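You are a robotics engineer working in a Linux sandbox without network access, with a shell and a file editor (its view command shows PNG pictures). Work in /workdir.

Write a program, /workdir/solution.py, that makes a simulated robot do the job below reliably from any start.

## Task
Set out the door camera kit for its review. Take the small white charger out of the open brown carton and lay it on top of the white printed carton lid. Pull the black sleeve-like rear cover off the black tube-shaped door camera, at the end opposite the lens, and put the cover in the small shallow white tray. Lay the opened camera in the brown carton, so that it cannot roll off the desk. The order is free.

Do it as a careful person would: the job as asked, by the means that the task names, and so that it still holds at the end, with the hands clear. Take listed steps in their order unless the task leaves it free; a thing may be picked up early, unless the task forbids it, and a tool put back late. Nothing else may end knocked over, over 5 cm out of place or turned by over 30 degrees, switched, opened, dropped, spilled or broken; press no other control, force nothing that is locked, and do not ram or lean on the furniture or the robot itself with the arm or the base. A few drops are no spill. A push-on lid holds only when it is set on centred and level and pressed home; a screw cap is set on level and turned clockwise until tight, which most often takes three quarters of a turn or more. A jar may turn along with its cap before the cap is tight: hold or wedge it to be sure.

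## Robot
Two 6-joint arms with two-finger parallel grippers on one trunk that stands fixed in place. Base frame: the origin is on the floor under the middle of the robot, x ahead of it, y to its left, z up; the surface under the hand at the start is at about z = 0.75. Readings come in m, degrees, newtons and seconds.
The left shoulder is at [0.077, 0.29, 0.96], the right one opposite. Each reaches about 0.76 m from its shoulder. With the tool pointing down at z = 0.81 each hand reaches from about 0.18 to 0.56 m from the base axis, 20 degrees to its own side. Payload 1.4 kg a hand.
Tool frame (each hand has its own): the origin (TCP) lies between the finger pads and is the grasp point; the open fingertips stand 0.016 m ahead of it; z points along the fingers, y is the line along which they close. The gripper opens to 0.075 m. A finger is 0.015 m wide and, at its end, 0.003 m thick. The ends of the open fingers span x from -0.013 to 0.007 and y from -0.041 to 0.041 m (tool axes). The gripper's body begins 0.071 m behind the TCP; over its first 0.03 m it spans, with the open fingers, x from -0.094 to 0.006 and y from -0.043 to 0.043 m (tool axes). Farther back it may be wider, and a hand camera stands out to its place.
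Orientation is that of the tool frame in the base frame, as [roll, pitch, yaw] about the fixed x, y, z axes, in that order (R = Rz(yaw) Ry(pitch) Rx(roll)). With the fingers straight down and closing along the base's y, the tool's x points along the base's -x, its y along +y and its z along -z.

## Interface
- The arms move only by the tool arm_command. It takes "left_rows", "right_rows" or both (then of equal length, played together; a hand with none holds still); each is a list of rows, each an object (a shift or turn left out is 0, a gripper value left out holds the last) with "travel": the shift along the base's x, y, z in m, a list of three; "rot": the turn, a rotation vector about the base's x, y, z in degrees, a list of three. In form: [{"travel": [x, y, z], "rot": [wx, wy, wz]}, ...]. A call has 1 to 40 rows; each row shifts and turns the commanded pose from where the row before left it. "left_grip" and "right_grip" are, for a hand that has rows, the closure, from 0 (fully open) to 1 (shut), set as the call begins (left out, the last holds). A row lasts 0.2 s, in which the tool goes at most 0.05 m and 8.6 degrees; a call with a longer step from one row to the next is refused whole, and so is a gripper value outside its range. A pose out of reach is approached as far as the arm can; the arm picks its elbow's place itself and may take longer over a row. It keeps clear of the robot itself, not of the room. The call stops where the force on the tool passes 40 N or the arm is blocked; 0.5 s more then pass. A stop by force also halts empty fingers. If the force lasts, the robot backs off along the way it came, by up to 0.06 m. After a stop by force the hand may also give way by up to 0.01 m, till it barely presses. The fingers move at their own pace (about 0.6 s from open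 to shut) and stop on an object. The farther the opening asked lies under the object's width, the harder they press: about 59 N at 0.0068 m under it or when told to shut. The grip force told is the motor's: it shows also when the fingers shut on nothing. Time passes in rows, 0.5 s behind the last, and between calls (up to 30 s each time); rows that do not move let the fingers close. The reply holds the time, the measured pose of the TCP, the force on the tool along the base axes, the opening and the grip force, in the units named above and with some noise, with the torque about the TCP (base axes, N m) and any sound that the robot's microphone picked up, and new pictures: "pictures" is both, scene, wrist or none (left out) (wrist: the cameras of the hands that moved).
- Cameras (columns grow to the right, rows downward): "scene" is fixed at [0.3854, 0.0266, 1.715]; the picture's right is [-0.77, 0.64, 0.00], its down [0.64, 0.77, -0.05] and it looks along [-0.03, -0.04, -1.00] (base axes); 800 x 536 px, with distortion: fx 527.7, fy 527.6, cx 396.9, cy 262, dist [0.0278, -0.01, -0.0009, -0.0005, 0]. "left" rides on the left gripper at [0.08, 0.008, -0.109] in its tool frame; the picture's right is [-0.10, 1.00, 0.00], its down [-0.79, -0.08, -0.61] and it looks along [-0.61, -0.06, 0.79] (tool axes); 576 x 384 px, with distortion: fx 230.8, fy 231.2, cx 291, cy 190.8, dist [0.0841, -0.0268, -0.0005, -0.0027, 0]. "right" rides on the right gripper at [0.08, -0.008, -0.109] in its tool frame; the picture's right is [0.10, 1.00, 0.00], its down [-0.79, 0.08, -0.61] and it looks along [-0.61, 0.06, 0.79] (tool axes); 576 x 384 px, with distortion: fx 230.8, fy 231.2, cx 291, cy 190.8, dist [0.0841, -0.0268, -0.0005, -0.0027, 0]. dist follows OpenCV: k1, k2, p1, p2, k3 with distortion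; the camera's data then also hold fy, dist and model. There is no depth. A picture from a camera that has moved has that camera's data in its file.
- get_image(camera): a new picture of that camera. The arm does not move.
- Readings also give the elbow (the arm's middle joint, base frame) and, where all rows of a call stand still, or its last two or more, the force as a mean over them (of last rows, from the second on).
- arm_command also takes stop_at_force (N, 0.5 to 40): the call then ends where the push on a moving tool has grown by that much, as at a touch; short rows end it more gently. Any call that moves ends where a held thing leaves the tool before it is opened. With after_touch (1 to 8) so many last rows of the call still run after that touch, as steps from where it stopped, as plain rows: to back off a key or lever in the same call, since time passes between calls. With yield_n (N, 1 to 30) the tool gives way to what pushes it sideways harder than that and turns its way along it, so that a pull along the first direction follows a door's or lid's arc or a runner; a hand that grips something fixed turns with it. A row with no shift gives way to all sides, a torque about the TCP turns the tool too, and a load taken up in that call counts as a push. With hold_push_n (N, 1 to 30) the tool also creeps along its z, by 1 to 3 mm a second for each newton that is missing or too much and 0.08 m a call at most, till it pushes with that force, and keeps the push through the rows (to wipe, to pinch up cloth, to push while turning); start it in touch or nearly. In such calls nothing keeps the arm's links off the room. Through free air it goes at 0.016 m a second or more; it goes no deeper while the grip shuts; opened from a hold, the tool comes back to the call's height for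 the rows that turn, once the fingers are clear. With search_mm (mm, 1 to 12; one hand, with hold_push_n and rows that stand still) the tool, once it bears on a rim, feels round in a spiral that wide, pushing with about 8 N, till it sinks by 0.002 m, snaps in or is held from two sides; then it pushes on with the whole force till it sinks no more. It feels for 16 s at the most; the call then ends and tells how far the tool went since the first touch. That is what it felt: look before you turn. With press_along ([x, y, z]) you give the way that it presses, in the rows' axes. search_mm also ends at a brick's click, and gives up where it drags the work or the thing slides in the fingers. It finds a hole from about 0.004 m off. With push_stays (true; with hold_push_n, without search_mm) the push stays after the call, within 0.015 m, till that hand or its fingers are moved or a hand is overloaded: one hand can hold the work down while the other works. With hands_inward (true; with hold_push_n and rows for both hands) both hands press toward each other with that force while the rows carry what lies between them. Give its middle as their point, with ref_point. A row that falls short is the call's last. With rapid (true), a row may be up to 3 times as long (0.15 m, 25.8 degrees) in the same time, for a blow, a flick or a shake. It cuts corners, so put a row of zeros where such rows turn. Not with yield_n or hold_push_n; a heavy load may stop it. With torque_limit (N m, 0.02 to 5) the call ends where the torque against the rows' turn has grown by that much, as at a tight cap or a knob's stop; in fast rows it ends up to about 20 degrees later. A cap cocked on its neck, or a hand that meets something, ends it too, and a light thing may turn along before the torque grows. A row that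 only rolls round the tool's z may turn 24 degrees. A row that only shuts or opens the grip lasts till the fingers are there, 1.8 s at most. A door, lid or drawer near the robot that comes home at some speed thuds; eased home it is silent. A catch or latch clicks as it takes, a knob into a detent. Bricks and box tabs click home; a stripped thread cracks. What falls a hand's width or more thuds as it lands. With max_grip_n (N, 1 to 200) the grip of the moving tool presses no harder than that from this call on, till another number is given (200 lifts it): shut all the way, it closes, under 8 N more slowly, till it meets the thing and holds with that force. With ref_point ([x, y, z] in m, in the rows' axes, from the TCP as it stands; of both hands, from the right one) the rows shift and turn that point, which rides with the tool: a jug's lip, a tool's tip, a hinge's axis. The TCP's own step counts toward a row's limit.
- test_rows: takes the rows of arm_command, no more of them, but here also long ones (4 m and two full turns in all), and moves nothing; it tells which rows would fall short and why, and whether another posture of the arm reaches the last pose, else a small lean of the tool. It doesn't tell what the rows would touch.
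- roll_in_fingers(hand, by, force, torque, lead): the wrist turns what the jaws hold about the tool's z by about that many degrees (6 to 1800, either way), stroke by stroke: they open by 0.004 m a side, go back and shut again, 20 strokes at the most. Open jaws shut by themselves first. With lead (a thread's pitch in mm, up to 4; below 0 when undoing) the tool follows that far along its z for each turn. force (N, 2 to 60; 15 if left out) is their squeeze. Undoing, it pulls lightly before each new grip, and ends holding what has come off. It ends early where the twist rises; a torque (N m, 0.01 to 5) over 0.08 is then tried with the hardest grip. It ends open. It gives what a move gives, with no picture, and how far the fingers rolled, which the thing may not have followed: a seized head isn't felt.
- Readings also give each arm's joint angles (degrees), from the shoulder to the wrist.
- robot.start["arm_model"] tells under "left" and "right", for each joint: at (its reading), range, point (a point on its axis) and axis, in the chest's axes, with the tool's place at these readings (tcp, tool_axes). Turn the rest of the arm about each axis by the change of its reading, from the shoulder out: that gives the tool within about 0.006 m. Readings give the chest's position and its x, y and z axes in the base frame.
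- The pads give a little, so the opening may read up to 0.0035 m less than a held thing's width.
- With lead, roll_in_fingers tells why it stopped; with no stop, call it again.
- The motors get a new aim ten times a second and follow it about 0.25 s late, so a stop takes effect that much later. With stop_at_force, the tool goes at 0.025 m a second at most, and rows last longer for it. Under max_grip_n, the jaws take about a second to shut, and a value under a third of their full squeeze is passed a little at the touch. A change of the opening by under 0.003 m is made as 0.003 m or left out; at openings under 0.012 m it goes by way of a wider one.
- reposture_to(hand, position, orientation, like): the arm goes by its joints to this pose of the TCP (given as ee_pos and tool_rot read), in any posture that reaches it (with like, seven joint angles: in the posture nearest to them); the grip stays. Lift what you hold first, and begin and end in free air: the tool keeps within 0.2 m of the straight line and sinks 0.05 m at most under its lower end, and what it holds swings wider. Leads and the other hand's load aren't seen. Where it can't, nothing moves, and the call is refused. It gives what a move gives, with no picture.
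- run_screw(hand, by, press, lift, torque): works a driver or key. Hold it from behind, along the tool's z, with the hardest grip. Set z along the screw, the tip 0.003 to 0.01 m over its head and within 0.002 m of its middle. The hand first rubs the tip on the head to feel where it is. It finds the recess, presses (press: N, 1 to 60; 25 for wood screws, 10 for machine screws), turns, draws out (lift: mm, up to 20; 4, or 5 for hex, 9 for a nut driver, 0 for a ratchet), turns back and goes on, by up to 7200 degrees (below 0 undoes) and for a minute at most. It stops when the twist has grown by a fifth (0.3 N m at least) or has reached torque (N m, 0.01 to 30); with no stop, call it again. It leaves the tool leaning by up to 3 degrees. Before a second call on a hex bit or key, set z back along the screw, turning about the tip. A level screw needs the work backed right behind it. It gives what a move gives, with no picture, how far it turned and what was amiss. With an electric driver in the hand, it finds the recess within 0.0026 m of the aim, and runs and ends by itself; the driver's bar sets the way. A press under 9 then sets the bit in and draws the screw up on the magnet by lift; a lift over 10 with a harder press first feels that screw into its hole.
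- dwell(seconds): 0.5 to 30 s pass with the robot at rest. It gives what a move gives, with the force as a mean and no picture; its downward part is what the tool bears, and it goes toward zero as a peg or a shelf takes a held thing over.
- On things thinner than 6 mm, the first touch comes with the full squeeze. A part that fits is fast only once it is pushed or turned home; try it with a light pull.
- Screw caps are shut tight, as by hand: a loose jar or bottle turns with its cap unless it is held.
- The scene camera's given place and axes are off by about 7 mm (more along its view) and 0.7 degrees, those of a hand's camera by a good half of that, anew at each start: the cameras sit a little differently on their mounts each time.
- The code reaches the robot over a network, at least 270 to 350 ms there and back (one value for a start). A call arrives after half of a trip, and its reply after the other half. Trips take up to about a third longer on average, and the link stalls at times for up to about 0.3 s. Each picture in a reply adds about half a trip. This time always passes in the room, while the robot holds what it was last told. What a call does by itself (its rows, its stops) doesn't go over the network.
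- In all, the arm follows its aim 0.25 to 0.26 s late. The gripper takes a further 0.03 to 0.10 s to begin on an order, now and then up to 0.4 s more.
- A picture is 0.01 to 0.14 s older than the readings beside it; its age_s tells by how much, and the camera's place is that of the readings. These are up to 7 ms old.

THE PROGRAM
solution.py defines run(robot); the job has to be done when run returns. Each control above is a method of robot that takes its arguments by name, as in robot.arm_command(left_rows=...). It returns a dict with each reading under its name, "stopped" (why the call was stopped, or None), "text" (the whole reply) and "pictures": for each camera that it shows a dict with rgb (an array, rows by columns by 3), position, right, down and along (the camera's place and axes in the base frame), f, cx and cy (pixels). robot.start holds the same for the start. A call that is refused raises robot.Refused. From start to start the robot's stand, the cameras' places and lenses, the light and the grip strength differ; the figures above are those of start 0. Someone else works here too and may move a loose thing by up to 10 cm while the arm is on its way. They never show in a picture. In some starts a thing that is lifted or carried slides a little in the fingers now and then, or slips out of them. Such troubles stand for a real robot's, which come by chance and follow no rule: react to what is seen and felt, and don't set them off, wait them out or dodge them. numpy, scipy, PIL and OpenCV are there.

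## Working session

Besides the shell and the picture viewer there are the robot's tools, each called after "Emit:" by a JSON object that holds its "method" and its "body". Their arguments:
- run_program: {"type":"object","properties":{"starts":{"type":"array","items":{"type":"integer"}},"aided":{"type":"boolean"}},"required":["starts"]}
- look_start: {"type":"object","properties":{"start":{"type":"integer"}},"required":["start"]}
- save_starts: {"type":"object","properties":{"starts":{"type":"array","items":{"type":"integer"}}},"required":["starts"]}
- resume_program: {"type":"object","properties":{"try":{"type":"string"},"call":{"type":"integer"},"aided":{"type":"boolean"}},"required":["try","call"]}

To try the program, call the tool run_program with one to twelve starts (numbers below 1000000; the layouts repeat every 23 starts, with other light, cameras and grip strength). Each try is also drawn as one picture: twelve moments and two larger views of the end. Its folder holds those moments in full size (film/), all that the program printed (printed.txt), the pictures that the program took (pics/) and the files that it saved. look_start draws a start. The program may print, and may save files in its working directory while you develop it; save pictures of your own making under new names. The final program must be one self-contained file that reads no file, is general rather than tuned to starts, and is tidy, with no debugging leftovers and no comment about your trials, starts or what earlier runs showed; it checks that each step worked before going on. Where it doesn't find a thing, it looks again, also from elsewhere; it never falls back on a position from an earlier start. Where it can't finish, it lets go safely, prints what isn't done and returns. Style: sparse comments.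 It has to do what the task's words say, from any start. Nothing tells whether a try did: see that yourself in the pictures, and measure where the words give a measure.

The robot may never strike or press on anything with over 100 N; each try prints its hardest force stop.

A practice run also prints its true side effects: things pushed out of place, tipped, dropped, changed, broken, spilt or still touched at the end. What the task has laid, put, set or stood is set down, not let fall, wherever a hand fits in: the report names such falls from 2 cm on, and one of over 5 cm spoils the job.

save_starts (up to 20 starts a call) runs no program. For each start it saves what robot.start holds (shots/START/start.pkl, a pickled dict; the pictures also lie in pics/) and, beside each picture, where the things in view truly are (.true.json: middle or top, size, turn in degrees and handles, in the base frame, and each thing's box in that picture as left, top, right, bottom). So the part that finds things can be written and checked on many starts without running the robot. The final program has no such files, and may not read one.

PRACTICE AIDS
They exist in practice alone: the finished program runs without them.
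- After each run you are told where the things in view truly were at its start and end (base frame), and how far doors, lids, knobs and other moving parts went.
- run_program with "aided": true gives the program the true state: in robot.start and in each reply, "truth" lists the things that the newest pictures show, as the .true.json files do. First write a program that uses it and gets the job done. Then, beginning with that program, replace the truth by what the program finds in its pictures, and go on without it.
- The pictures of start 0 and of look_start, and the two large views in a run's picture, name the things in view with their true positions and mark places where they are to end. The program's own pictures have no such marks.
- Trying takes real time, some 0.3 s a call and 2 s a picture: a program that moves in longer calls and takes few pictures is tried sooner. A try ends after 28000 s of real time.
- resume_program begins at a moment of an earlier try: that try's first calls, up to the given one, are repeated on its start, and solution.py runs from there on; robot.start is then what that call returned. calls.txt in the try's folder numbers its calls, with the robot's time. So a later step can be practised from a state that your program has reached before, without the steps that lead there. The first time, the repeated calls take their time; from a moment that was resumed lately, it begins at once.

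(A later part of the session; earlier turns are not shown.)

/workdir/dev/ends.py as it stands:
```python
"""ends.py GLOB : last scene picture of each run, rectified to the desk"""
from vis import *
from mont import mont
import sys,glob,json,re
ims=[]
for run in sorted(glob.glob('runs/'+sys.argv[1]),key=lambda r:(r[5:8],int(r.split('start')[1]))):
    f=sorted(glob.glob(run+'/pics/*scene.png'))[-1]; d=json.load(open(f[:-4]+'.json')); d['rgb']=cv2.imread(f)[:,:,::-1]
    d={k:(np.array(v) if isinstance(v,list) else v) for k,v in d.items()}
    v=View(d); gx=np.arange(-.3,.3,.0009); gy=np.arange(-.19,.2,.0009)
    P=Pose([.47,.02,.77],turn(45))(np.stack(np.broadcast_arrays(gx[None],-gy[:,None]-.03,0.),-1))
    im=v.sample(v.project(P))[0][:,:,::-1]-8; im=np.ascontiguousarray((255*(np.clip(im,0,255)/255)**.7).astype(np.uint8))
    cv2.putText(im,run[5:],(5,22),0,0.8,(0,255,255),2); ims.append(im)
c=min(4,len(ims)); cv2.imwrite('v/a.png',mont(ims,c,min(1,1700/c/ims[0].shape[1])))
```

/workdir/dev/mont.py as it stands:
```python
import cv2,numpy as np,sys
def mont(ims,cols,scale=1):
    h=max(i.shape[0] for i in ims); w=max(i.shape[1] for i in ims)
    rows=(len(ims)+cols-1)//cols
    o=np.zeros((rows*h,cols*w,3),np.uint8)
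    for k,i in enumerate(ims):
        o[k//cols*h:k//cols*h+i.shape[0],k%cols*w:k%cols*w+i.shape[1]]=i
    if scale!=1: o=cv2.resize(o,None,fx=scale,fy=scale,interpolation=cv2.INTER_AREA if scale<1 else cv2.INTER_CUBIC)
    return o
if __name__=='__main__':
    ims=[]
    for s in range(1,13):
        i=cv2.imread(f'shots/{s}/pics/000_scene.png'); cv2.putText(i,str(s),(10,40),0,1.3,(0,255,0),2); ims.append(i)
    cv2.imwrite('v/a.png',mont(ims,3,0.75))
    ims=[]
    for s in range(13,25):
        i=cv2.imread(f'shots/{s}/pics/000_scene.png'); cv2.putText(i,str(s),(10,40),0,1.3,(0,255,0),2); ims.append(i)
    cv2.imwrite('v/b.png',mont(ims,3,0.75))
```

Emit:
{"method": "run_program", "body": {"starts": [20101,31202,42303,53404,64505,75606,86707,97808,108909,220010,331111,442212]}}

```text
start 20101: the program ran to its end; ended at 196 s after 80 calls; force stops 0; side effects: none; picture: runs/035_start20101/film.png
truly, at the start (base frame, m): usb charger middle [0.575, 0.217, 0.779], turned -135.0 degrees; carton lid middle [0.325, 0.0, 0.761], turned -135.0 degrees; door camera middle [0.503, 0.088, 0.767], turned 131.0 degrees; camera carton middle [0.586, 0.206, 0.775], turned -135.0 degrees; fisheye lens middle [0.472, 0.059, 0.765], turned -19.0 degrees; focus ring middle [0.48, 0.066, 0.765], turned to 60.0 degrees (shut 0.0, open 120.0); camera antenna middle [0.477, 0.08, 0.757], turned to 0.9 degrees (shut 0.0, open 90.0); rear cover middle [0.521, 0.105, 0.769], turned 131.0 degrees; parts tray middle [0.622, -0.028, 0.755], turned -135.0 degrees
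truly, at the end (base frame, m): usb charger middle [0.322, -0.008, 0.783], turned 152.0 degrees; carton lid middle [0.325, -0.001, 0.761], turned -135.0 degrees; door camera middle [0.596, 0.208, 0.769], turned 140.0 degrees; camera carton middle [0.586, 0.204, 0.775], turned -133.0 degrees; power bank button middle [0.312, -0.431, 0.773], slid to -0.0 (shut 0.0, open 0.002); mains switch middle [0.336, -0.625, 0.795], turned to -11.0 degrees (shut -11.0, open 11.0); power bank middle [0.329, -0.408, 0.761], turned -65.0 degrees; pen middle [0.177, -0.658, 0.755], turned -115.0 degrees; stubby screwdriver middle [0.226, -0.75, 0.766], turned -25.0 degrees; usb stick middle [0.318, -0.813, 0.754], turned -105.0 degrees; back leaf middle [0.604, -0.484, 0.81], turned to 28.0 degrees (shut 0.0, open 28.0); caution sign middle [0.604, -0.454, 0.81], turned 179.0 degrees
truly, parts that move: focus ring turns from 0 (shut) to 120 (open) degrees: 60 at the start, 59.6 to 60 on the way, 59.6 at the end; camera antenna turns from 0 (shut) to 90 (open) degrees: 0.9 at the start, 0.6 to 0.9 on the way, 0.9 at the end; power bank button slides from 0 (shut) to 2 (open) mm: -0 at the start, -0 to -0 on the way, -0 at the end; back leaf turns from 0 (shut) to 28 (open) degrees: 28 at the start, 28 to 28 on the way, 28 at the end; left mouse button turns from 0 (shut) to 2 (open) degrees: -0 at the start, -0 to -0 on the way, -0 at the end; scroll wheel turns from 0 (shut) to 360 (open) degrees: -0 at the start, -0 to -0 on the way, -0 at the end; right mouse button turns from 0 (shut) to 2 (open) degrees: -0 at the start, -0 to -0 on the way, -0 at the end; down arrow key slides from 0 (shut) to 2 (open) mm: -0 at the start, -0 to -0 on the way, -0 at the end

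start 31202: the program ran to its end; ended at 207 s after 80 calls; force stops 0; side effects: none; picture: runs/035_start31202/film.png
truly, at the start (base frame, m): usb charger middle [0.539, 0.182, 0.779], turned -135.0 degrees; carton lid middle [0.29, -0.035, 0.761], turned -135.0 degrees; door camera middle [0.467, 0.052, 0.767], turned 131.0 degrees; camera carton middle [0.551, 0.171, 0.775], turned -135.0 degrees; fisheye lens middle [0.437, 0.023, 0.765], turned -19.0 degrees; focus ring middle [0.444, 0.03, 0.765], turned to 60.0 degrees (shut 0.0, open 120.0); camera antenna middle [0.441, 0.045, 0.757], turned to 0.9 degrees (shut 0.0, open 90.0); rear cover middle [0.485, 0.069, 0.769], turned 131.0 degrees; parts tray middle [0.587, -0.064, 0.755], turned -135.0 degrees
truly, at the end (base frame, m): usb charger middle [0.286, -0.037, 0.783], turned 134.0 degrees; carton lid middle [0.289, -0.037, 0.761], turned -135.0 degrees; door camera middle [0.561, 0.175, 0.769], turned 128.0 degrees; camera carton middle [0.55, 0.171, 0.775], turned -135.0 degrees; power bank button middle [0.277, -0.466, 0.773], slid to -0.0 (shut 0.0, open 0.002); power bank middle [0.294, -0.443, 0.761], turned -65.0 degrees; mains switch middle [0.301, -0.66, 0.795], turned to -11.0 degrees (shut -11.0, open 11.0); pen middle [0.142, -0.693, 0.755], turned -115.0 degrees; stubby screwdriver middle [0.191, -0.785, 0.766], turned -25.0 degrees; back leaf middle [0.568, -0.519, 0.81], turned to 28.0 degrees (shut 0.0, open 28.0); caution sign middle [0.569, -0.489, 0.81], turned 179.0 degrees; usb stick middle [0.283, -0.848, 0.754], turned -105.0 degrees
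truly, parts that move: focus ring turns from 0 (shut) to 120 (open) degrees: 60 at the start, 59 to 60 on the way, 59 at the end; camera antenna turns from 0 (shut) to 90 (open) degrees: 0.9 at the start, 0.2 to 1.4 on the way, 0.9 at the end; back leaf turns from 0 (shut) to 28 (open) degrees: 28 at the start, 28 to 28 on the way, 28 at the end; power bank button slides from 0 (shut) to 2 (open) mm: -0 at the start, -0 to -0 on the way, -0 at the end; left mouse button turns from 0 (shut) to 2 (open) degrees: -0 at the start, -0 to -0 on the way, -0 at the end; scroll wheel turns from 0 (shut) to 360 (open) degrees: -0 at the start, -0 to -0 on the way, -0 at the end; right mouse button turns from 0 (shut) to 2 (open) degrees: -0 at the start, -0 to -0 on the way, -0 at the end; down arrow key slides from 0 (shut) to 2 (open) mm: -0 at the start, -0 to -0 on the way, -0 at the end

start 42303: the program ran to its end; ended at 196 s after 78 calls; force stops 0; side effects: none; picture: runs/035_start42303/film.png
truly, at the start (base frame, m): usb charger middle [0.539, 0.182, 0.779], turned -135.0 degrees; carton lid middle [0.29, -0.035, 0.761], turned -135.0 degrees; door camera middle [0.467, 0.052, 0.767], turned 131.0 degrees; camera carton middle [0.551, 0.171, 0.775], turned -135.0 degrees; fisheye lens middle [0.437, 0.023, 0.765], turned -19.0 degrees; focus ring middle [0.444, 0.03, 0.765], turned to 60.0 degrees (shut 0.0, open 120.0); camera antenna middle [0.441, 0.045, 0.757], turned to 0.9 degrees (shut 0.0, open 90.0); rear cover middle [0.485, 0.069, 0.769], turned 131.0 degrees; parts tray middle [0.587, -0.064, 0.755], turned -135.0 degrees; power bank middle [0.294, -0.443, 0.761], turned -65.0 degrees; power bank button middle [0.277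, -0.467, 0.773], slid to -0.0 (shut 0.0, open 0.002)
truly, at the end (base frame, m): usb charger middle [0.28, -0.065, 0.783], turned 158.0 degrees; carton lid middle [0.284, -0.051, 0.761], turned -137.0 degrees; door camera middle [0.554, 0.177, 0.769], turned 135.0 degrees; camera carton middle [0.548, 0.173, 0.775], turned -134.0 degrees; power bank button middle [0.277, -0.467, 0.773], slid to -0.0 (shut 0.0, open 0.002); power bank middle [0.294, -0.443, 0.761], turned -65.0 degrees; mains switch middle [0.301, -0.66, 0.795], turned to -11.0 degrees (shut -11.0, open 11.0); pen middle [0.141, -0.693, 0.755], turned -115.0 degrees; stubby screwdriver middle [0.191, -0.785, 0.766], turned -25.0 degrees; caution sign middle [0.569, -0.489, 0.81], turned 179.0 degrees; back leaf middle [0.568, -0.519, 0.81], turned to 28.0 degrees (shut 0.0, open 28.0); usb stick middle [0.283, -0.849, 0.754], turned -105.0 degrees
truly, parts that move: focus ring turns from 0 (shut) to 120 (open) degrees: 60 at the start, 59.9 to 60 on the way, 59.9 at the end; camera antenna turns from 0 (shut) to 90 (open) degrees: 0.9 at the start, 0.8 to 1.2 on the way, 0.9 at the end; power bank button slides from 0 (shut) to 2 (open) mm: -0 at the start, -0 to -0 on the way, -0 at the end; mains switch turns from -11 (shut) to 11 (open) degrees: -11 at the start, -11 to -11 on the way, -11 at the end; back leaf turns from 0 (shut) to 28 (open) degrees: 28 at the start, 28 to 28 on the way, 28 at the end; left mouse button turns from 0 (shut) to 2 (open) degrees: -0 at the start, -0 to -0 on the way, -0 at the end; scroll wheel turns from 0 (shut) to 360 (open) degrees: -0 at the start, -0 to -0 on the way, -0 at the end; right mouse button turns from 0 (shut) to 2 (open) degrees: -0 at the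 start, -0 to -0 on the way, -0 at the end

start 53404: the program ran to its end; ended at 197 s after 79 calls; force stops 0; side effects: none; picture: runs/035_start53404/film.png
truly, at the start (base frame, m): usb charger middle [0.575, 0.217, 0.779], turned -135.0 degrees; carton lid middle [0.325, 0.0, 0.761], turned -135.0 degrees; door camera middle [0.503, 0.088, 0.767], turned 131.0 degrees; camera carton middle [0.586, 0.206, 0.775], turned -135.0 degrees; fisheye lens middle [0.472, 0.059, 0.765], turned -19.0 degrees; focus ring middle [0.48, 0.066, 0.765], turned to 60.0 degrees (shut 0.0, open 120.0); camera antenna middle [0.477, 0.08, 0.757], turned to 0.9 degrees (shut 0.0, open 90.0); rear cover middle [0.521, 0.105, 0.769], turned 131.0 degrees; parts tray middle [0.622, -0.028, 0.755], turned -135.0 degrees
truly, at the end (base frame, m): usb charger middle [0.323, -0.008, 0.783], turned 149.0 degrees; carton lid middle [0.325, -0.001, 0.761], turned -135.0 degrees; door camera middle [0.599, 0.207, 0.769], turned 139.0 degrees; camera carton middle [0.587, 0.203, 0.775], turned -132.0 degrees; power bank button middle [0.312, -0.431, 0.773], slid to -0.0 (shut 0.0, open 0.002); mains switch middle [0.336, -0.625, 0.795], turned to -11.0 degrees (shut -11.0, open 11.0); power bank middle [0.329, -0.408, 0.761], turned -65.0 degrees; pen middle [0.177, -0.658, 0.755], turned -115.0 degrees; stubby screwdriver middle [0.226, -0.75, 0.766], turned -25.0 degrees; usb stick middle [0.318, -0.813, 0.754], turned -105.0 degrees; back leaf middle [0.604, -0.484, 0.81], turned to 28.0 degrees (shut 0.0, open 28.0); caution sign middle [0.604, -0.454, 0.81], turned 179.0 degrees
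truly, parts that move: focus ring turns from 0 (shut) to 120 (open) degrees: 60 at the start, 59.4 to 60 on the way, 59.4 at the end; camera antenna turns from 0 (shut) to 90 (open) degrees: 0.9 at the start, 0.5 to 0.9 on the way, 0.9 at the end; back leaf turns from 0 (shut) to 28 (open) degrees: 28 at the start, 28 to 28 on the way, 28 at the end; left mouse button turns from 0 (shut) to 2 (open) degrees: -0 at the start, -0 to -0 on the way, -0 at the end; right mouse button turns from 0 (shut) to 2 (open) degrees: -0 at the start, -0 to -0 on the way, -0 at the end; right arrow key slides from 0 (shut) to 2 (open) mm: -0 at the start, -0 to -0 on the way, -0 at the end; left arrow key slides from 0 (shut) to 2 (open) mm: -0 at the start, -0 to -0 on the way, -0 at the end; right control key slides from 0 (shut) to 2 (open) mm: -0 at the start, -0 to -0 on the way, -0 at the end

start 64505: the program ran to its end; ended at 193 s after 79 calls; force stops 0; side effects: none; picture: runs/035_start64505/film.png
truly, at the start (base frame, m): usb charger middle [0.575, 0.217, 0.779], turned -135.0 degrees; carton lid middle [0.325, 0.0, 0.761], turned -135.0 degrees; door camera middle [0.503, 0.088, 0.767], turned 131.0 degrees; camera carton middle [0.586, 0.206, 0.775], turned -135.0 degrees; fisheye lens middle [0.472, 0.059, 0.765], turned -19.0 degrees; camera antenna middle [0.477, 0.08, 0.757], turned to 0.9 degrees (shut 0.0, open 90.0); focus ring middle [0.479, 0.066, 0.765], turned to 60.0 degrees (shut 0.0, open 120.0); rear cover middle [0.52, 0.105, 0.769], turned 131.0 degrees; power bank middle [0.329, -0.408, 0.761], turned -65.0 degrees; power bank button middle [0.312, -0.431, 0.773], slid to -0.0 (shut 0.0, open 0.002); parts tray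 middle [0.622, -0.028, 0.755], turned -135.0 degrees
truly, at the end (base frame, m): usb charger middle [0.324, -0.006, 0.783], turned 150.0 degrees; carton lid middle [0.325, -0.001, 0.761], turned -135.0 degrees; door camera middle [0.597, 0.211, 0.769], turned 133.0 degrees; camera carton middle [0.585, 0.207, 0.775], turned -135.0 degrees; power bank button middle [0.312, -0.431, 0.773], slid to -0.0 (shut 0.0, open 0.002); mains switch middle [0.337, -0.625, 0.795], turned to -11.0 degrees (shut -11.0, open 11.0); power bank middle [0.329, -0.408, 0.761], turned -65.0 degrees; pen middle [0.177, -0.658, 0.755], turned -115.0 degrees; stubby screwdriver middle [0.226, -0.749, 0.766], turned -25.0 degrees; usb stick middle [0.318, -0.813, 0.754], turned -105.0 degrees; back leaf middle [0.604, -0.484, 0.81], turned to 28.0 degrees (shut 0.0, open 28.0); caution sign middle [0.604, -0.454, 0.81], turned 179.0 degrees
truly, parts that move: camera antenna turns from 0 (shut) to 90 (open) degrees: 0.9 at the start, 0.7 to 1.2 on the way, 0.9 at the end; focus ring turns from 0 (shut) to 120 (open) degrees: 60 at the start, 59.9 to 60 on the way, 59.9 at the end; power bank button slides from 0 (shut) to 2 (open) mm: -0 at the start, -0 to -0 on the way, -0 at the end; back leaf turns from 0 (shut) to 28 (open) degrees: 28 at the start, 28 to 28 on the way, 28 at the end; left mouse button turns from 0 (shut) to 2 (open) degrees: -0 at the start, -0 to -0 on the way, -0 at the end; scroll wheel turns from 0 (shut) to 360 (open) degrees: -0 at the start, -0 to -0 on the way, -0 at the end; right mouse button turns from 0 (shut) to 2 (open) degrees: -0 at the start, -0 to -0 on the way, -0 at the end; down arrow key slides from 0 (shut) to 2 (open) mm: -0 at the start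, -0 to -0 on the way, -0 at the end

start 75606: the program ran to its end; ended at 195 s after 77 calls; force stops 0; side effects: none; picture: runs/035_start75606/film.png
truly, at the start (base frame, m): usb charger middle [0.575, 0.217, 0.779], turned -135.0 degrees; carton lid middle [0.325, 0.0, 0.761], turned -135.0 degrees; door camera middle [0.503, 0.088, 0.767], turned 131.0 degrees; camera carton middle [0.586, 0.206, 0.775], turned -135.0 degrees; camera antenna middle [0.477, 0.08, 0.757], turned to 0.9 degrees (shut 0.0, open 90.0); focus ring middle [0.48, 0.066, 0.765], turned to 60.0 degrees (shut 0.0, open 120.0); fisheye lens middle [0.472, 0.059, 0.765], turned -19.0 degrees; rear cover middle [0.521, 0.105, 0.769], turned 131.0 degrees; power bank middle [0.329, -0.408, 0.761], turned -65.0 degrees; power bank button middle [0.312, -0.431, 0.773], slid to -0.0 (shut 0.0, open 0.002); parts tray middle [0.622, -0.028, 0.755], turned -135.0 degrees
truly, at the end (base frame, m): usb charger middle [0.317, -0.029, 0.783], turned 153.0 degrees; carton lid middle [0.324, -0.009, 0.761], turned -135.0 degrees; door camera middle [0.598, 0.208, 0.769], turned 132.0 degrees; camera carton middle [0.586, 0.206, 0.775], turned -135.0 degrees; power bank button middle [0.312, -0.431, 0.773], slid to -0.0 (shut 0.0, open 0.002); mains switch middle [0.336, -0.625, 0.795], turned to -11.0 degrees (shut -11.0, open 11.0); power bank middle [0.329, -0.408, 0.761], turned -65.0 degrees; pen middle [0.177, -0.658, 0.755], turned -115.0 degrees; stubby screwdriver middle [0.226, -0.75, 0.766], turned -25.0 degrees; usb stick middle [0.318, -0.813, 0.754], turned -105.0 degrees; back leaf middle [0.604, -0.484, 0.81], turned to 28.0 degrees (shut 0.0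, open 28.0); caution sign middle [0.604, -0.454, 0.81], turned 179.0 degrees
truly, parts that move: camera antenna turns from 0 (shut) to 90 (open) degrees: 0.9 at the start, 0.9 to 1.7 on the way, 0.9 at the end; focus ring turns from 0 (shut) to 120 (open) degrees: 60 at the start, 59.9 to 60 on the way, 59.9 at the end; power bank button slides from 0 (shut) to 2 (open) mm: -0 at the start, -0 to -0 on the way, -0 at the end; back leaf turns from 0 (shut) to 28 (open) degrees: 28 at the start, 28 to 28 on the way, 28 at the end; right alt key slides from 0 (shut) to 2 (open) mm: -0 at the start, -0 to -0 on the way, -0 at the end; space key slides from 0 (shut) to 2 (open) mm: -0 at the start, -0 to -0 on the way, -0 at the end; mains switch turns from -11 (shut) to 11 (open) degrees: -11 at the start, -11 to -11 on the way, -11 at the end; left mouse button turns from 0 (shut) to 2 (open) degrees: -0 at the start, -0 to -0 on the way, -0 at the end

start 86707: the program ran to its end; ended at 192 s after 81 calls; force stops 0; side effects: none; picture: runs/035_start86707/film.png
truly, at the start (base frame, m): usb charger middle [0.575, 0.217, 0.779], turned -135.0 degrees; carton lid middle [0.325, 0.0, 0.761], turned -135.0 degrees; door camera middle [0.503, 0.088, 0.767], turned 131.0 degrees; camera carton middle [0.586, 0.206, 0.775], turned -135.0 degrees; camera antenna middle [0.477, 0.08, 0.757], turned to 0.9 degrees (shut 0.0, open 90.0); rear cover middle [0.52, 0.105, 0.769], turned 131.0 degrees; focus ring middle [0.479, 0.066, 0.765], turned to 60.0 degrees (shut 0.0, open 120.0); fisheye lens middle [0.472, 0.059, 0.765], turned -19.0 degrees; power bank middle [0.329, -0.408, 0.761], turned -65.0 degrees; power bank button middle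 [0.312, -0.431, 0.773], slid to -0.0 (shut 0.0, open 0.002); parts tray middle [0.622, -0.028, 0.755], turned -135.0 degrees
truly, at the end (base frame, m): usb charger middle [0.321, -0.01, 0.783], turned 147.0 degrees; carton lid middle [0.325, 0.0, 0.761], turned -135.0 degrees; door camera middle [0.598, 0.207, 0.769], turned 133.0 degrees; camera carton middle [0.586, 0.206, 0.775], turned -135.0 degrees; power bank button middle [0.312, -0.431, 0.773], slid to -0.0 (shut 0.0, open 0.002); mains switch middle [0.337, -0.625, 0.795], turned to -11.0 degrees (shut -11.0, open 11.0); power bank middle [0.329, -0.408, 0.761], turned -65.0 degrees; pen middle [0.177, -0.658, 0.755], turned -115.0 degrees; stubby screwdriver middle [0.226, -0.749, 0.766], turned -25.0 degrees; usb stick middle [0.318, -0.813, 0.754], turned -105.0 degrees; back leaf middle [0.604, -0.484, 0.81], turned to 28.0 degrees (shut 0.0, open 28.0); caution sign middle [0.604, -0.454, 0.81], turned 179.0 degrees
truly, parts that move: camera antenna turns from 0 (shut) to 90 (open) degrees: 0.9 at the start, 0.6 to 0.9 on the way, 0.9 at the end; focus ring turns from 0 (shut) to 120 (open) degrees: 60 at the start, 59.5 to 60 on the way, 59.5 at the end; power bank button slides from 0 (shut) to 2 (open) mm: -0 at the start, -0 to -0 on the way, -0 at the end; mains switch turns from -11 (shut) to 11 (open) degrees: -11 at the start, -11 to -11 on the way, -11 at the end; back leaf turns from 0 (shut) to 28 (open) degrees: 28 at the start, 28 to 28 on the way, 28 at the end; left mouse button turns from 0 (shut) to 2 (open) degrees: -0 at the start, -0 to -0 on the way, -0 at the end; right mouse button turns from 0 (shut) to 2 (open) degrees: -0 at the start, -0 to -0 on the way, -0 at the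 end; scroll wheel turns from 0 (shut) to 360 (open) degrees: -0 at the start, -0 to -0 on the way, -0 at the end

start 97808: the program ran to its end; ended at 199 s after 81 calls; force stops 0; side effects: none; picture: runs/035_start97808/film.png
truly, at the start (base frame, m): usb charger middle [0.539, 0.182, 0.779], turned -135.0 degrees; carton lid middle [0.29, -0.035, 0.761], turned -135.0 degrees; door camera middle [0.467, 0.052, 0.767], turned 131.0 degrees; camera carton middle [0.551, 0.171, 0.775], turned -135.0 degrees; fisheye lens middle [0.437, 0.023, 0.765], turned -19.0 degrees; focus ring middle [0.444, 0.03, 0.765], turned to 60.0 degrees (shut 0.0, open 120.0); rear cover middle [0.485, 0.069, 0.769], turned 131.0 degrees; parts tray middle [0.587, -0.064, 0.755], turned -135.0 degrees; power bank middle [0.294, -0.443, 0.761], turned -65.0 degrees
truly, at the end (base frame, m): usb charger middle [0.289, -0.043, 0.783], turned 151.0 degrees; carton lid middle [0.291, -0.037, 0.761], turned -135.0 degrees; door camera middle [0.567, 0.17, 0.769], turned 130.0 degrees; camera carton middle [0.552, 0.166, 0.775], turned -131.0 degrees; power bank button middle [0.277, -0.466, 0.773], slid to -0.0 (shut 0.0, open 0.002); power bank middle [0.294, -0.443, 0.761], turned -65.0 degrees; mains switch middle [0.301, -0.66, 0.795], turned to -11.0 degrees (shut -11.0, open 11.0); pen middle [0.142, -0.693, 0.755], turned -115.0 degrees; stubby screwdriver middle [0.191, -0.785, 0.766], turned -25.0 degrees; back leaf middle [0.568, -0.519, 0.81], turned to 28.0 degrees (shut 0.0, open 28.0); caution sign middle [0.569, -0.489, 0.81], turned 179.0 degrees; usb stick middle [0.283, -0.848, 0.754], turned -105.0 degrees
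truly, parts that move: focus ring turns from 0 (shut) to 120 (open) degrees: 60 at the start, 59.7 to 60 on the way, 59.7 at the end; power bank button slides from 0 (shut) to 2 (open) mm: -0 at the start, -0 to -0 on the way, -0 at the end; mains switch turns from -11 (shut) to 11 (open) degrees: -11 at the start, -11 to -11 on the way, -11 at the end; back leaf turns from 0 (shut) to 28 (open) degrees: 28 at the start, 28 to 28 on the way, 28 at the end; left mouse button turns from 0 (shut) to 2 (open) degrees: -0 at the start, -0 to -0 on the way, -0 at the end; scroll wheel turns from 0 (shut) to 360 (open) degrees: -0 at the start, -0 to -0 on the way, -0 at the end; right mouse button turns from 0 (shut) to 2 (open) degrees: -0 at the start, -0 to -0 on the way, -0 at the end; camera antenna turns from 0 (shut) to 90 (open) degrees: 0.9 at the start, 0.5 to 0.9 on the way, 0.9 at the end

start 108909: the program ran to its end; ended at 200 s after 77 calls; force stops 0; side effects: none; picture: runs/035_start108909/film.png
truly, at the start (base frame, m): usb charger middle [0.539, 0.182, 0.779], turned -135.0 degrees; carton lid middle [0.29, -0.035, 0.761], turned -135.0 degrees; door camera middle [0.467, 0.052, 0.767], turned 131.0 degrees; camera carton middle [0.551, 0.171, 0.775], turned -135.0 degrees; fisheye lens middle [0.437, 0.023, 0.765], turned -19.0 degrees; focus ring middle [0.444, 0.03, 0.765], turned to 60.0 degrees (shut 0.0, open 120.0); camera antenna middle [0.441, 0.045, 0.757], turned to 0.9 degrees (shut 0.0, open 90.0); rear cover middle [0.485, 0.069, 0.769], turned 131.0 degrees; parts tray middle [0.587, -0.064, 0.755], turned -135.0 degrees; power bank middle [0.294, -0.443, 0.761], turned -65.0 degrees; usb cable middle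 [0.651, -0.18, 0.755]; twist tie middle [0.659, -0.181, 0.756]; big usb plug middle [0.686, -0.167, 0.754], turned -64.0 degrees
truly, at the end (base frame, m): usb charger middle [0.293, -0.045, 0.783], turned 152.0 degrees; carton lid middle [0.29, -0.035, 0.761], turned -135.0 degrees; door camera middle [0.563, 0.178, 0.769], turned 129.0 degrees; camera carton middle [0.55, 0.171, 0.775], turned -135.0 degrees; power bank button middle [0.277, -0.466, 0.773], slid to -0.0 (shut 0.0, open 0.002); power bank middle [0.294, -0.443, 0.761], turned -65.0 degrees; mains switch middle [0.301, -0.66, 0.795], turned to -11.0 degrees (shut -11.0, open 11.0); pen middle [0.142, -0.693, 0.755], turned -115.0 degrees; stubby screwdriver middle [0.191, -0.785, 0.766], turned -25.0 degrees; caution sign middle [0.569, -0.489, 0.81], turned 179.0 degrees; back leaf middle [0.568, -0.519, 0.81], turned to 28.0 degrees (shut 0.0, open 28.0); usb stick middle [0.283, -0.848, 0.754], turned -105.0 degrees
truly, parts that move: focus ring turns from 0 (shut) to 120 (open) degrees: 60 at the start, 59.1 to 60 on the way, 59.1 at the end; camera antenna turns from 0 (shut) to 90 (open) degrees: 0.9 at the start, 0.5 to 0.9 on the way, 0.9 at the end; back leaf turns from 0 (shut) to 28 (open) degrees: 28 at the start, 28 to 28 on the way, 28 at the end; left mouse button turns from 0 (shut) to 2 (open) degrees: -0 at the start, -0 to -0 on the way, -0 at the end; scroll wheel turns from 0 (shut) to 360 (open) degrees: -0 at the start, -0 to -0 on the way, -0 at the end; right mouse button turns from 0 (shut) to 2 (open) degrees: -0 at the start, -0 to -0 on the way, -0 at the end; down arrow key slides from 0 (shut) to 2 (open) mm: -0 at the start, -0 to -0 on the way, -0 at the end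; left arrow key slides from 0 (shut) to 2 (open) mm: -0 at the start, -0 to -0 on the way, -0 at the end

start 220010: the program ran to its end; ended at 189 s after 76 calls; force stops 0; side effects: none; picture: runs/035_start220010/film.png
truly, at the start (base frame, m): usb charger middle [0.575, 0.217, 0.779], turned -135.0 degrees; carton lid middle [0.325, 0.0, 0.761], turned -135.0 degrees; door camera middle [0.503, 0.088, 0.767], turned 131.0 degrees; camera carton middle [0.586, 0.206, 0.775], turned -135.0 degrees; fisheye lens middle [0.472, 0.059, 0.765], turned -19.0 degrees; focus ring middle [0.479, 0.066, 0.765], turned to 60.0 degrees (shut 0.0, open 120.0); camera antenna middle [0.477, 0.08, 0.757], turned to 0.9 degrees (shut 0.0, open 90.0); rear cover middle [0.52, 0.105, 0.769], turned 131.0 degrees; power bank middle [0.329, -0.408, 0.761], turned -65.0 degrees; power bank button middle [0.312, -0.431, 0.773], slid to -0.0 (shut 0.0, open 0.002); parts tray middle [0.622, -0.028, 0.755], turned -135.0 degrees
truly, at the end (base frame, m): usb charger middle [0.323, -0.006, 0.783], turned 151.0 degrees; carton lid middle [0.325, 0.0, 0.761], turned -135.0 degrees; door camera middle [0.594, 0.211, 0.769], turned 133.0 degrees; camera carton middle [0.585, 0.207, 0.775], turned -134.0 degrees; power bank button middle [0.312, -0.431, 0.773], slid to -0.0 (shut 0.0, open 0.002); mains switch middle [0.337, -0.625, 0.795], turned to -11.0 degrees (shut -11.0, open 11.0); power bank middle [0.329, -0.408, 0.761], turned -65.0 degrees; pen middle [0.177, -0.658, 0.755], turned -115.0 degrees; stubby screwdriver middle [0.226, -0.749, 0.766], turned -25.0 degrees; usb stick middle [0.318, -0.813, 0.754], turned -105.0 degrees; back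 leaf middle [0.604, -0.484, 0.81], turned to 28.0 degrees (shut 0.0, open 28.0); caution sign middle [0.604, -0.454, 0.81], turned 179.0 degrees
truly, parts that move: focus ring turns from 0 (shut) to 120 (open) degrees: 60 at the start, 59.8 to 60 on the way, 59.8 at the end; camera antenna turns from 0 (shut) to 90 (open) degrees: 0.9 at the start, 0.5 to 1 on the way, 0.9 at the end; power bank button slides from 0 (shut) to 2 (open) mm: -0 at the start, -0 to -0 on the way, -0 at the end; mains switch turns from -11 (shut) to 11 (open) degrees: -11 at the start, -11 to -11 on the way, -11 at the end; back leaf turns from 0 (shut) to 28 (open) degrees: 28 at the start, 28 to 28 on the way, 28 at the end; left mouse button turns from 0 (shut) to 2 (open) degrees: -0 at the start, -0 to -0 on the way, -0 at the end; scroll wheel turns from 0 (shut) to 360 (open) degrees: -0 at the start, -0 to -0 on the way, -0 at the end; right mouse button turns from 0 (shut) to 2 (open) degrees: -0 at the start, -0 to -0 on the way, -0 at the end

start 331111: the program ran to its end; ended at 194 s after 77 calls; force stops 0; side effects: none; picture: runs/035_start331111/film.png
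truly, at the start (base frame, m): usb charger middle [0.539, 0.111, 0.779], turned -135.0 degrees; carton lid middle [0.29, -0.106, 0.761], turned -135.0 degrees; door camera middle [0.467, -0.018, 0.767], turned 131.0 degrees; camera carton middle [0.551, 0.1, 0.775], turned -135.0 degrees; fisheye lens middle [0.437, -0.047, 0.765], turned -19.0 degrees; focus ring middle [0.444, -0.04, 0.765], turned to 60.0 degrees (shut 0.0, open 120.0); camera antenna middle [0.441, -0.026, 0.757], turned to 0.9 degrees (shut 0.0, open 90.0); rear cover middle [0.485, -0.001, 0.769], turned 131.0 degrees; parts tray middle [0.587, -0.134, 0.755], turned -135.0 degrees; power bank middle [0.294, -0.514, 0.761], turned -65.0 degrees; usb cable middle [0.651, -0.251, 0.755]; twist tie middle [0.659, -0.251, 0.756]
truly, at the end (base frame, m): usb charger middle [0.287, -0.115, 0.783], turned 133.0 degrees; carton lid middle [0.292, -0.11, 0.761], turned -135.0 degrees; door camera middle [0.563, 0.101, 0.769], turned 131.0 degrees; camera carton middle [0.55, 0.1, 0.775], turned -134.0 degrees; power bank button middle [0.277, -0.537, 0.773], slid to -0.0 (shut 0.0, open 0.002); power bank middle [0.294, -0.514, 0.761], turned -65.0 degrees; mains switch middle [0.301, -0.731, 0.795], turned to -11.0 degrees (shut -11.0, open 11.0); pen middle [0.142, -0.764, 0.755], turned -115.0 degrees; stubby screwdriver middle [0.191, -0.856, 0.766], turned -25.0 degrees
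truly, parts that move: focus ring turns from 0 (shut) to 120 (open) degrees: 60 at the start, 60 to 60.6 on the way, 60.6 at the end; camera antenna turns from 0 (shut) to 90 (open) degrees: 0.9 at the start, 0.7 to 1 on the way, 0.9 at the end; back leaf turns from 0 (shut) to 28 (open) degrees: 28 at the start, 28 to 28 on the way, 28 at the end; left mouse button turns from 0 (shut) to 2 (open) degrees: -0 at the start, -0 to -0 on the way, -0 at the end; scroll wheel turns from 0 (shut) to 360 (open) degrees: -0 at the start, -0 to -0 on the way, -0 at the end; right mouse button turns from 0 (shut) to 2 (open) degrees: -0 at the start, -0 to -0 on the way, -0 at the end; down arrow key slides from 0 (shut) to 2 (open) mm: -0 at the start, -0 to -0 on the way, -0 at the end; left arrow key slides from 0 (shut) to 2 (open) mm: -0 at the start, -0 to -0 on the way, -0 at the end

start 442212: the program ran to its end; ended at 200 s after 80 calls; force stops 0; side effects: none; picture: runs/035_start442212/film.png
truly, at the start (base frame, m): usb charger middle [0.539, 0.182, 0.779], turned -135.0 degrees; carton lid middle [0.29, -0.035, 0.761], turned -135.0 degrees; door camera middle [0.467, 0.052, 0.767], turned 131.0 degrees; camera carton middle [0.551, 0.171, 0.775], turned -135.0 degrees; fisheye lens middle [0.437, 0.023, 0.765], turned -19.0 degrees; focus ring middle [0.444, 0.03, 0.765], turned to 60.0 degrees (shut 0.0, open 120.0); camera antenna middle [0.441, 0.045, 0.757], turned to 0.9 degrees (shut 0.0, open 90.0); rear cover middle [0.485, 0.069, 0.769], turned 131.0 degrees; parts tray middle [0.587, -0.064, 0.755], turned -135.0 degrees; power bank middle [0.294, -0.443, 0.761], turned -65.0 degrees; power bank button middle [0.277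, -0.466, 0.773], slid to -0.0 (shut 0.0, open 0.002)
truly, at the end (base frame, m): usb charger middle [0.281, -0.038, 0.783], turned 135.0 degrees; carton lid middle [0.289, -0.035, 0.761], turned -135.0 degrees; door camera middle [0.558, 0.177, 0.769], turned 132.0 degrees; camera carton middle [0.55, 0.171, 0.775], turned -135.0 degrees; power bank button middle [0.277, -0.466, 0.773], slid to -0.0 (shut 0.0, open 0.002); power bank middle [0.294, -0.443, 0.761], turned -65.0 degrees; mains switch middle [0.301, -0.66, 0.795], turned to -11.0 degrees (shut -11.0, open 11.0); pen middle [0.142, -0.693, 0.755], turned -115.0 degrees; stubby screwdriver middle [0.191, -0.785, 0.766], turned -25.0 degrees; back leaf middle [0.568, -0.519, 0.81], turned to 28.0 degrees (shut 0.0, open 28.0); caution sign middle [0.569, -0.489, 0.81], turned 179.0 degrees; usb stick middle [0.283, -0.848, 0.754], turned -105.0 degrees
truly, parts that move: focus ring turns from 0 (shut) to 120 (open) degrees: 60 at the start, 58.7 to 60 on the way, 58.7 at the end; camera antenna turns from 0 (shut) to 90 (open) degrees: 0.9 at the start, 0.3 to 1 on the way, 0.9 at the end; power bank button slides from 0 (shut) to 2 (open) mm: -0 at the start, -0 to -0 on the way, -0 at the end; mains switch turns from -11 (shut) to 11 (open) degrees: -11 at the start, -11 to -11 on the way, -11 at the end; back leaf turns from 0 (shut) to 28 (open) degrees: 28 at the start, 28 to 28 on the way, 28 at the end; left mouse button turns from 0 (shut) to 2 (open) degrees: -0 at the start, -0 to -0 on the way, -0 at the end; right mouse button turns from 0 (shut) to 2 (open) degrees: -0 at the start, -0 to -0 on the way, -0 at the end; right arrow key slides from 0 (shut) to 2 (open) mm: -0 at the start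, -0 to -0 on the way, -0 at the end
```

```bash
cd /workdir; export OMP_NUM_THREADS=1; python3 dev/ends.py '035_*'; cat runs/035_*/printed.txt | wc -c; cmp solution.py runs/035_start20101/solution.py && echo same
```

```text
0
same
```

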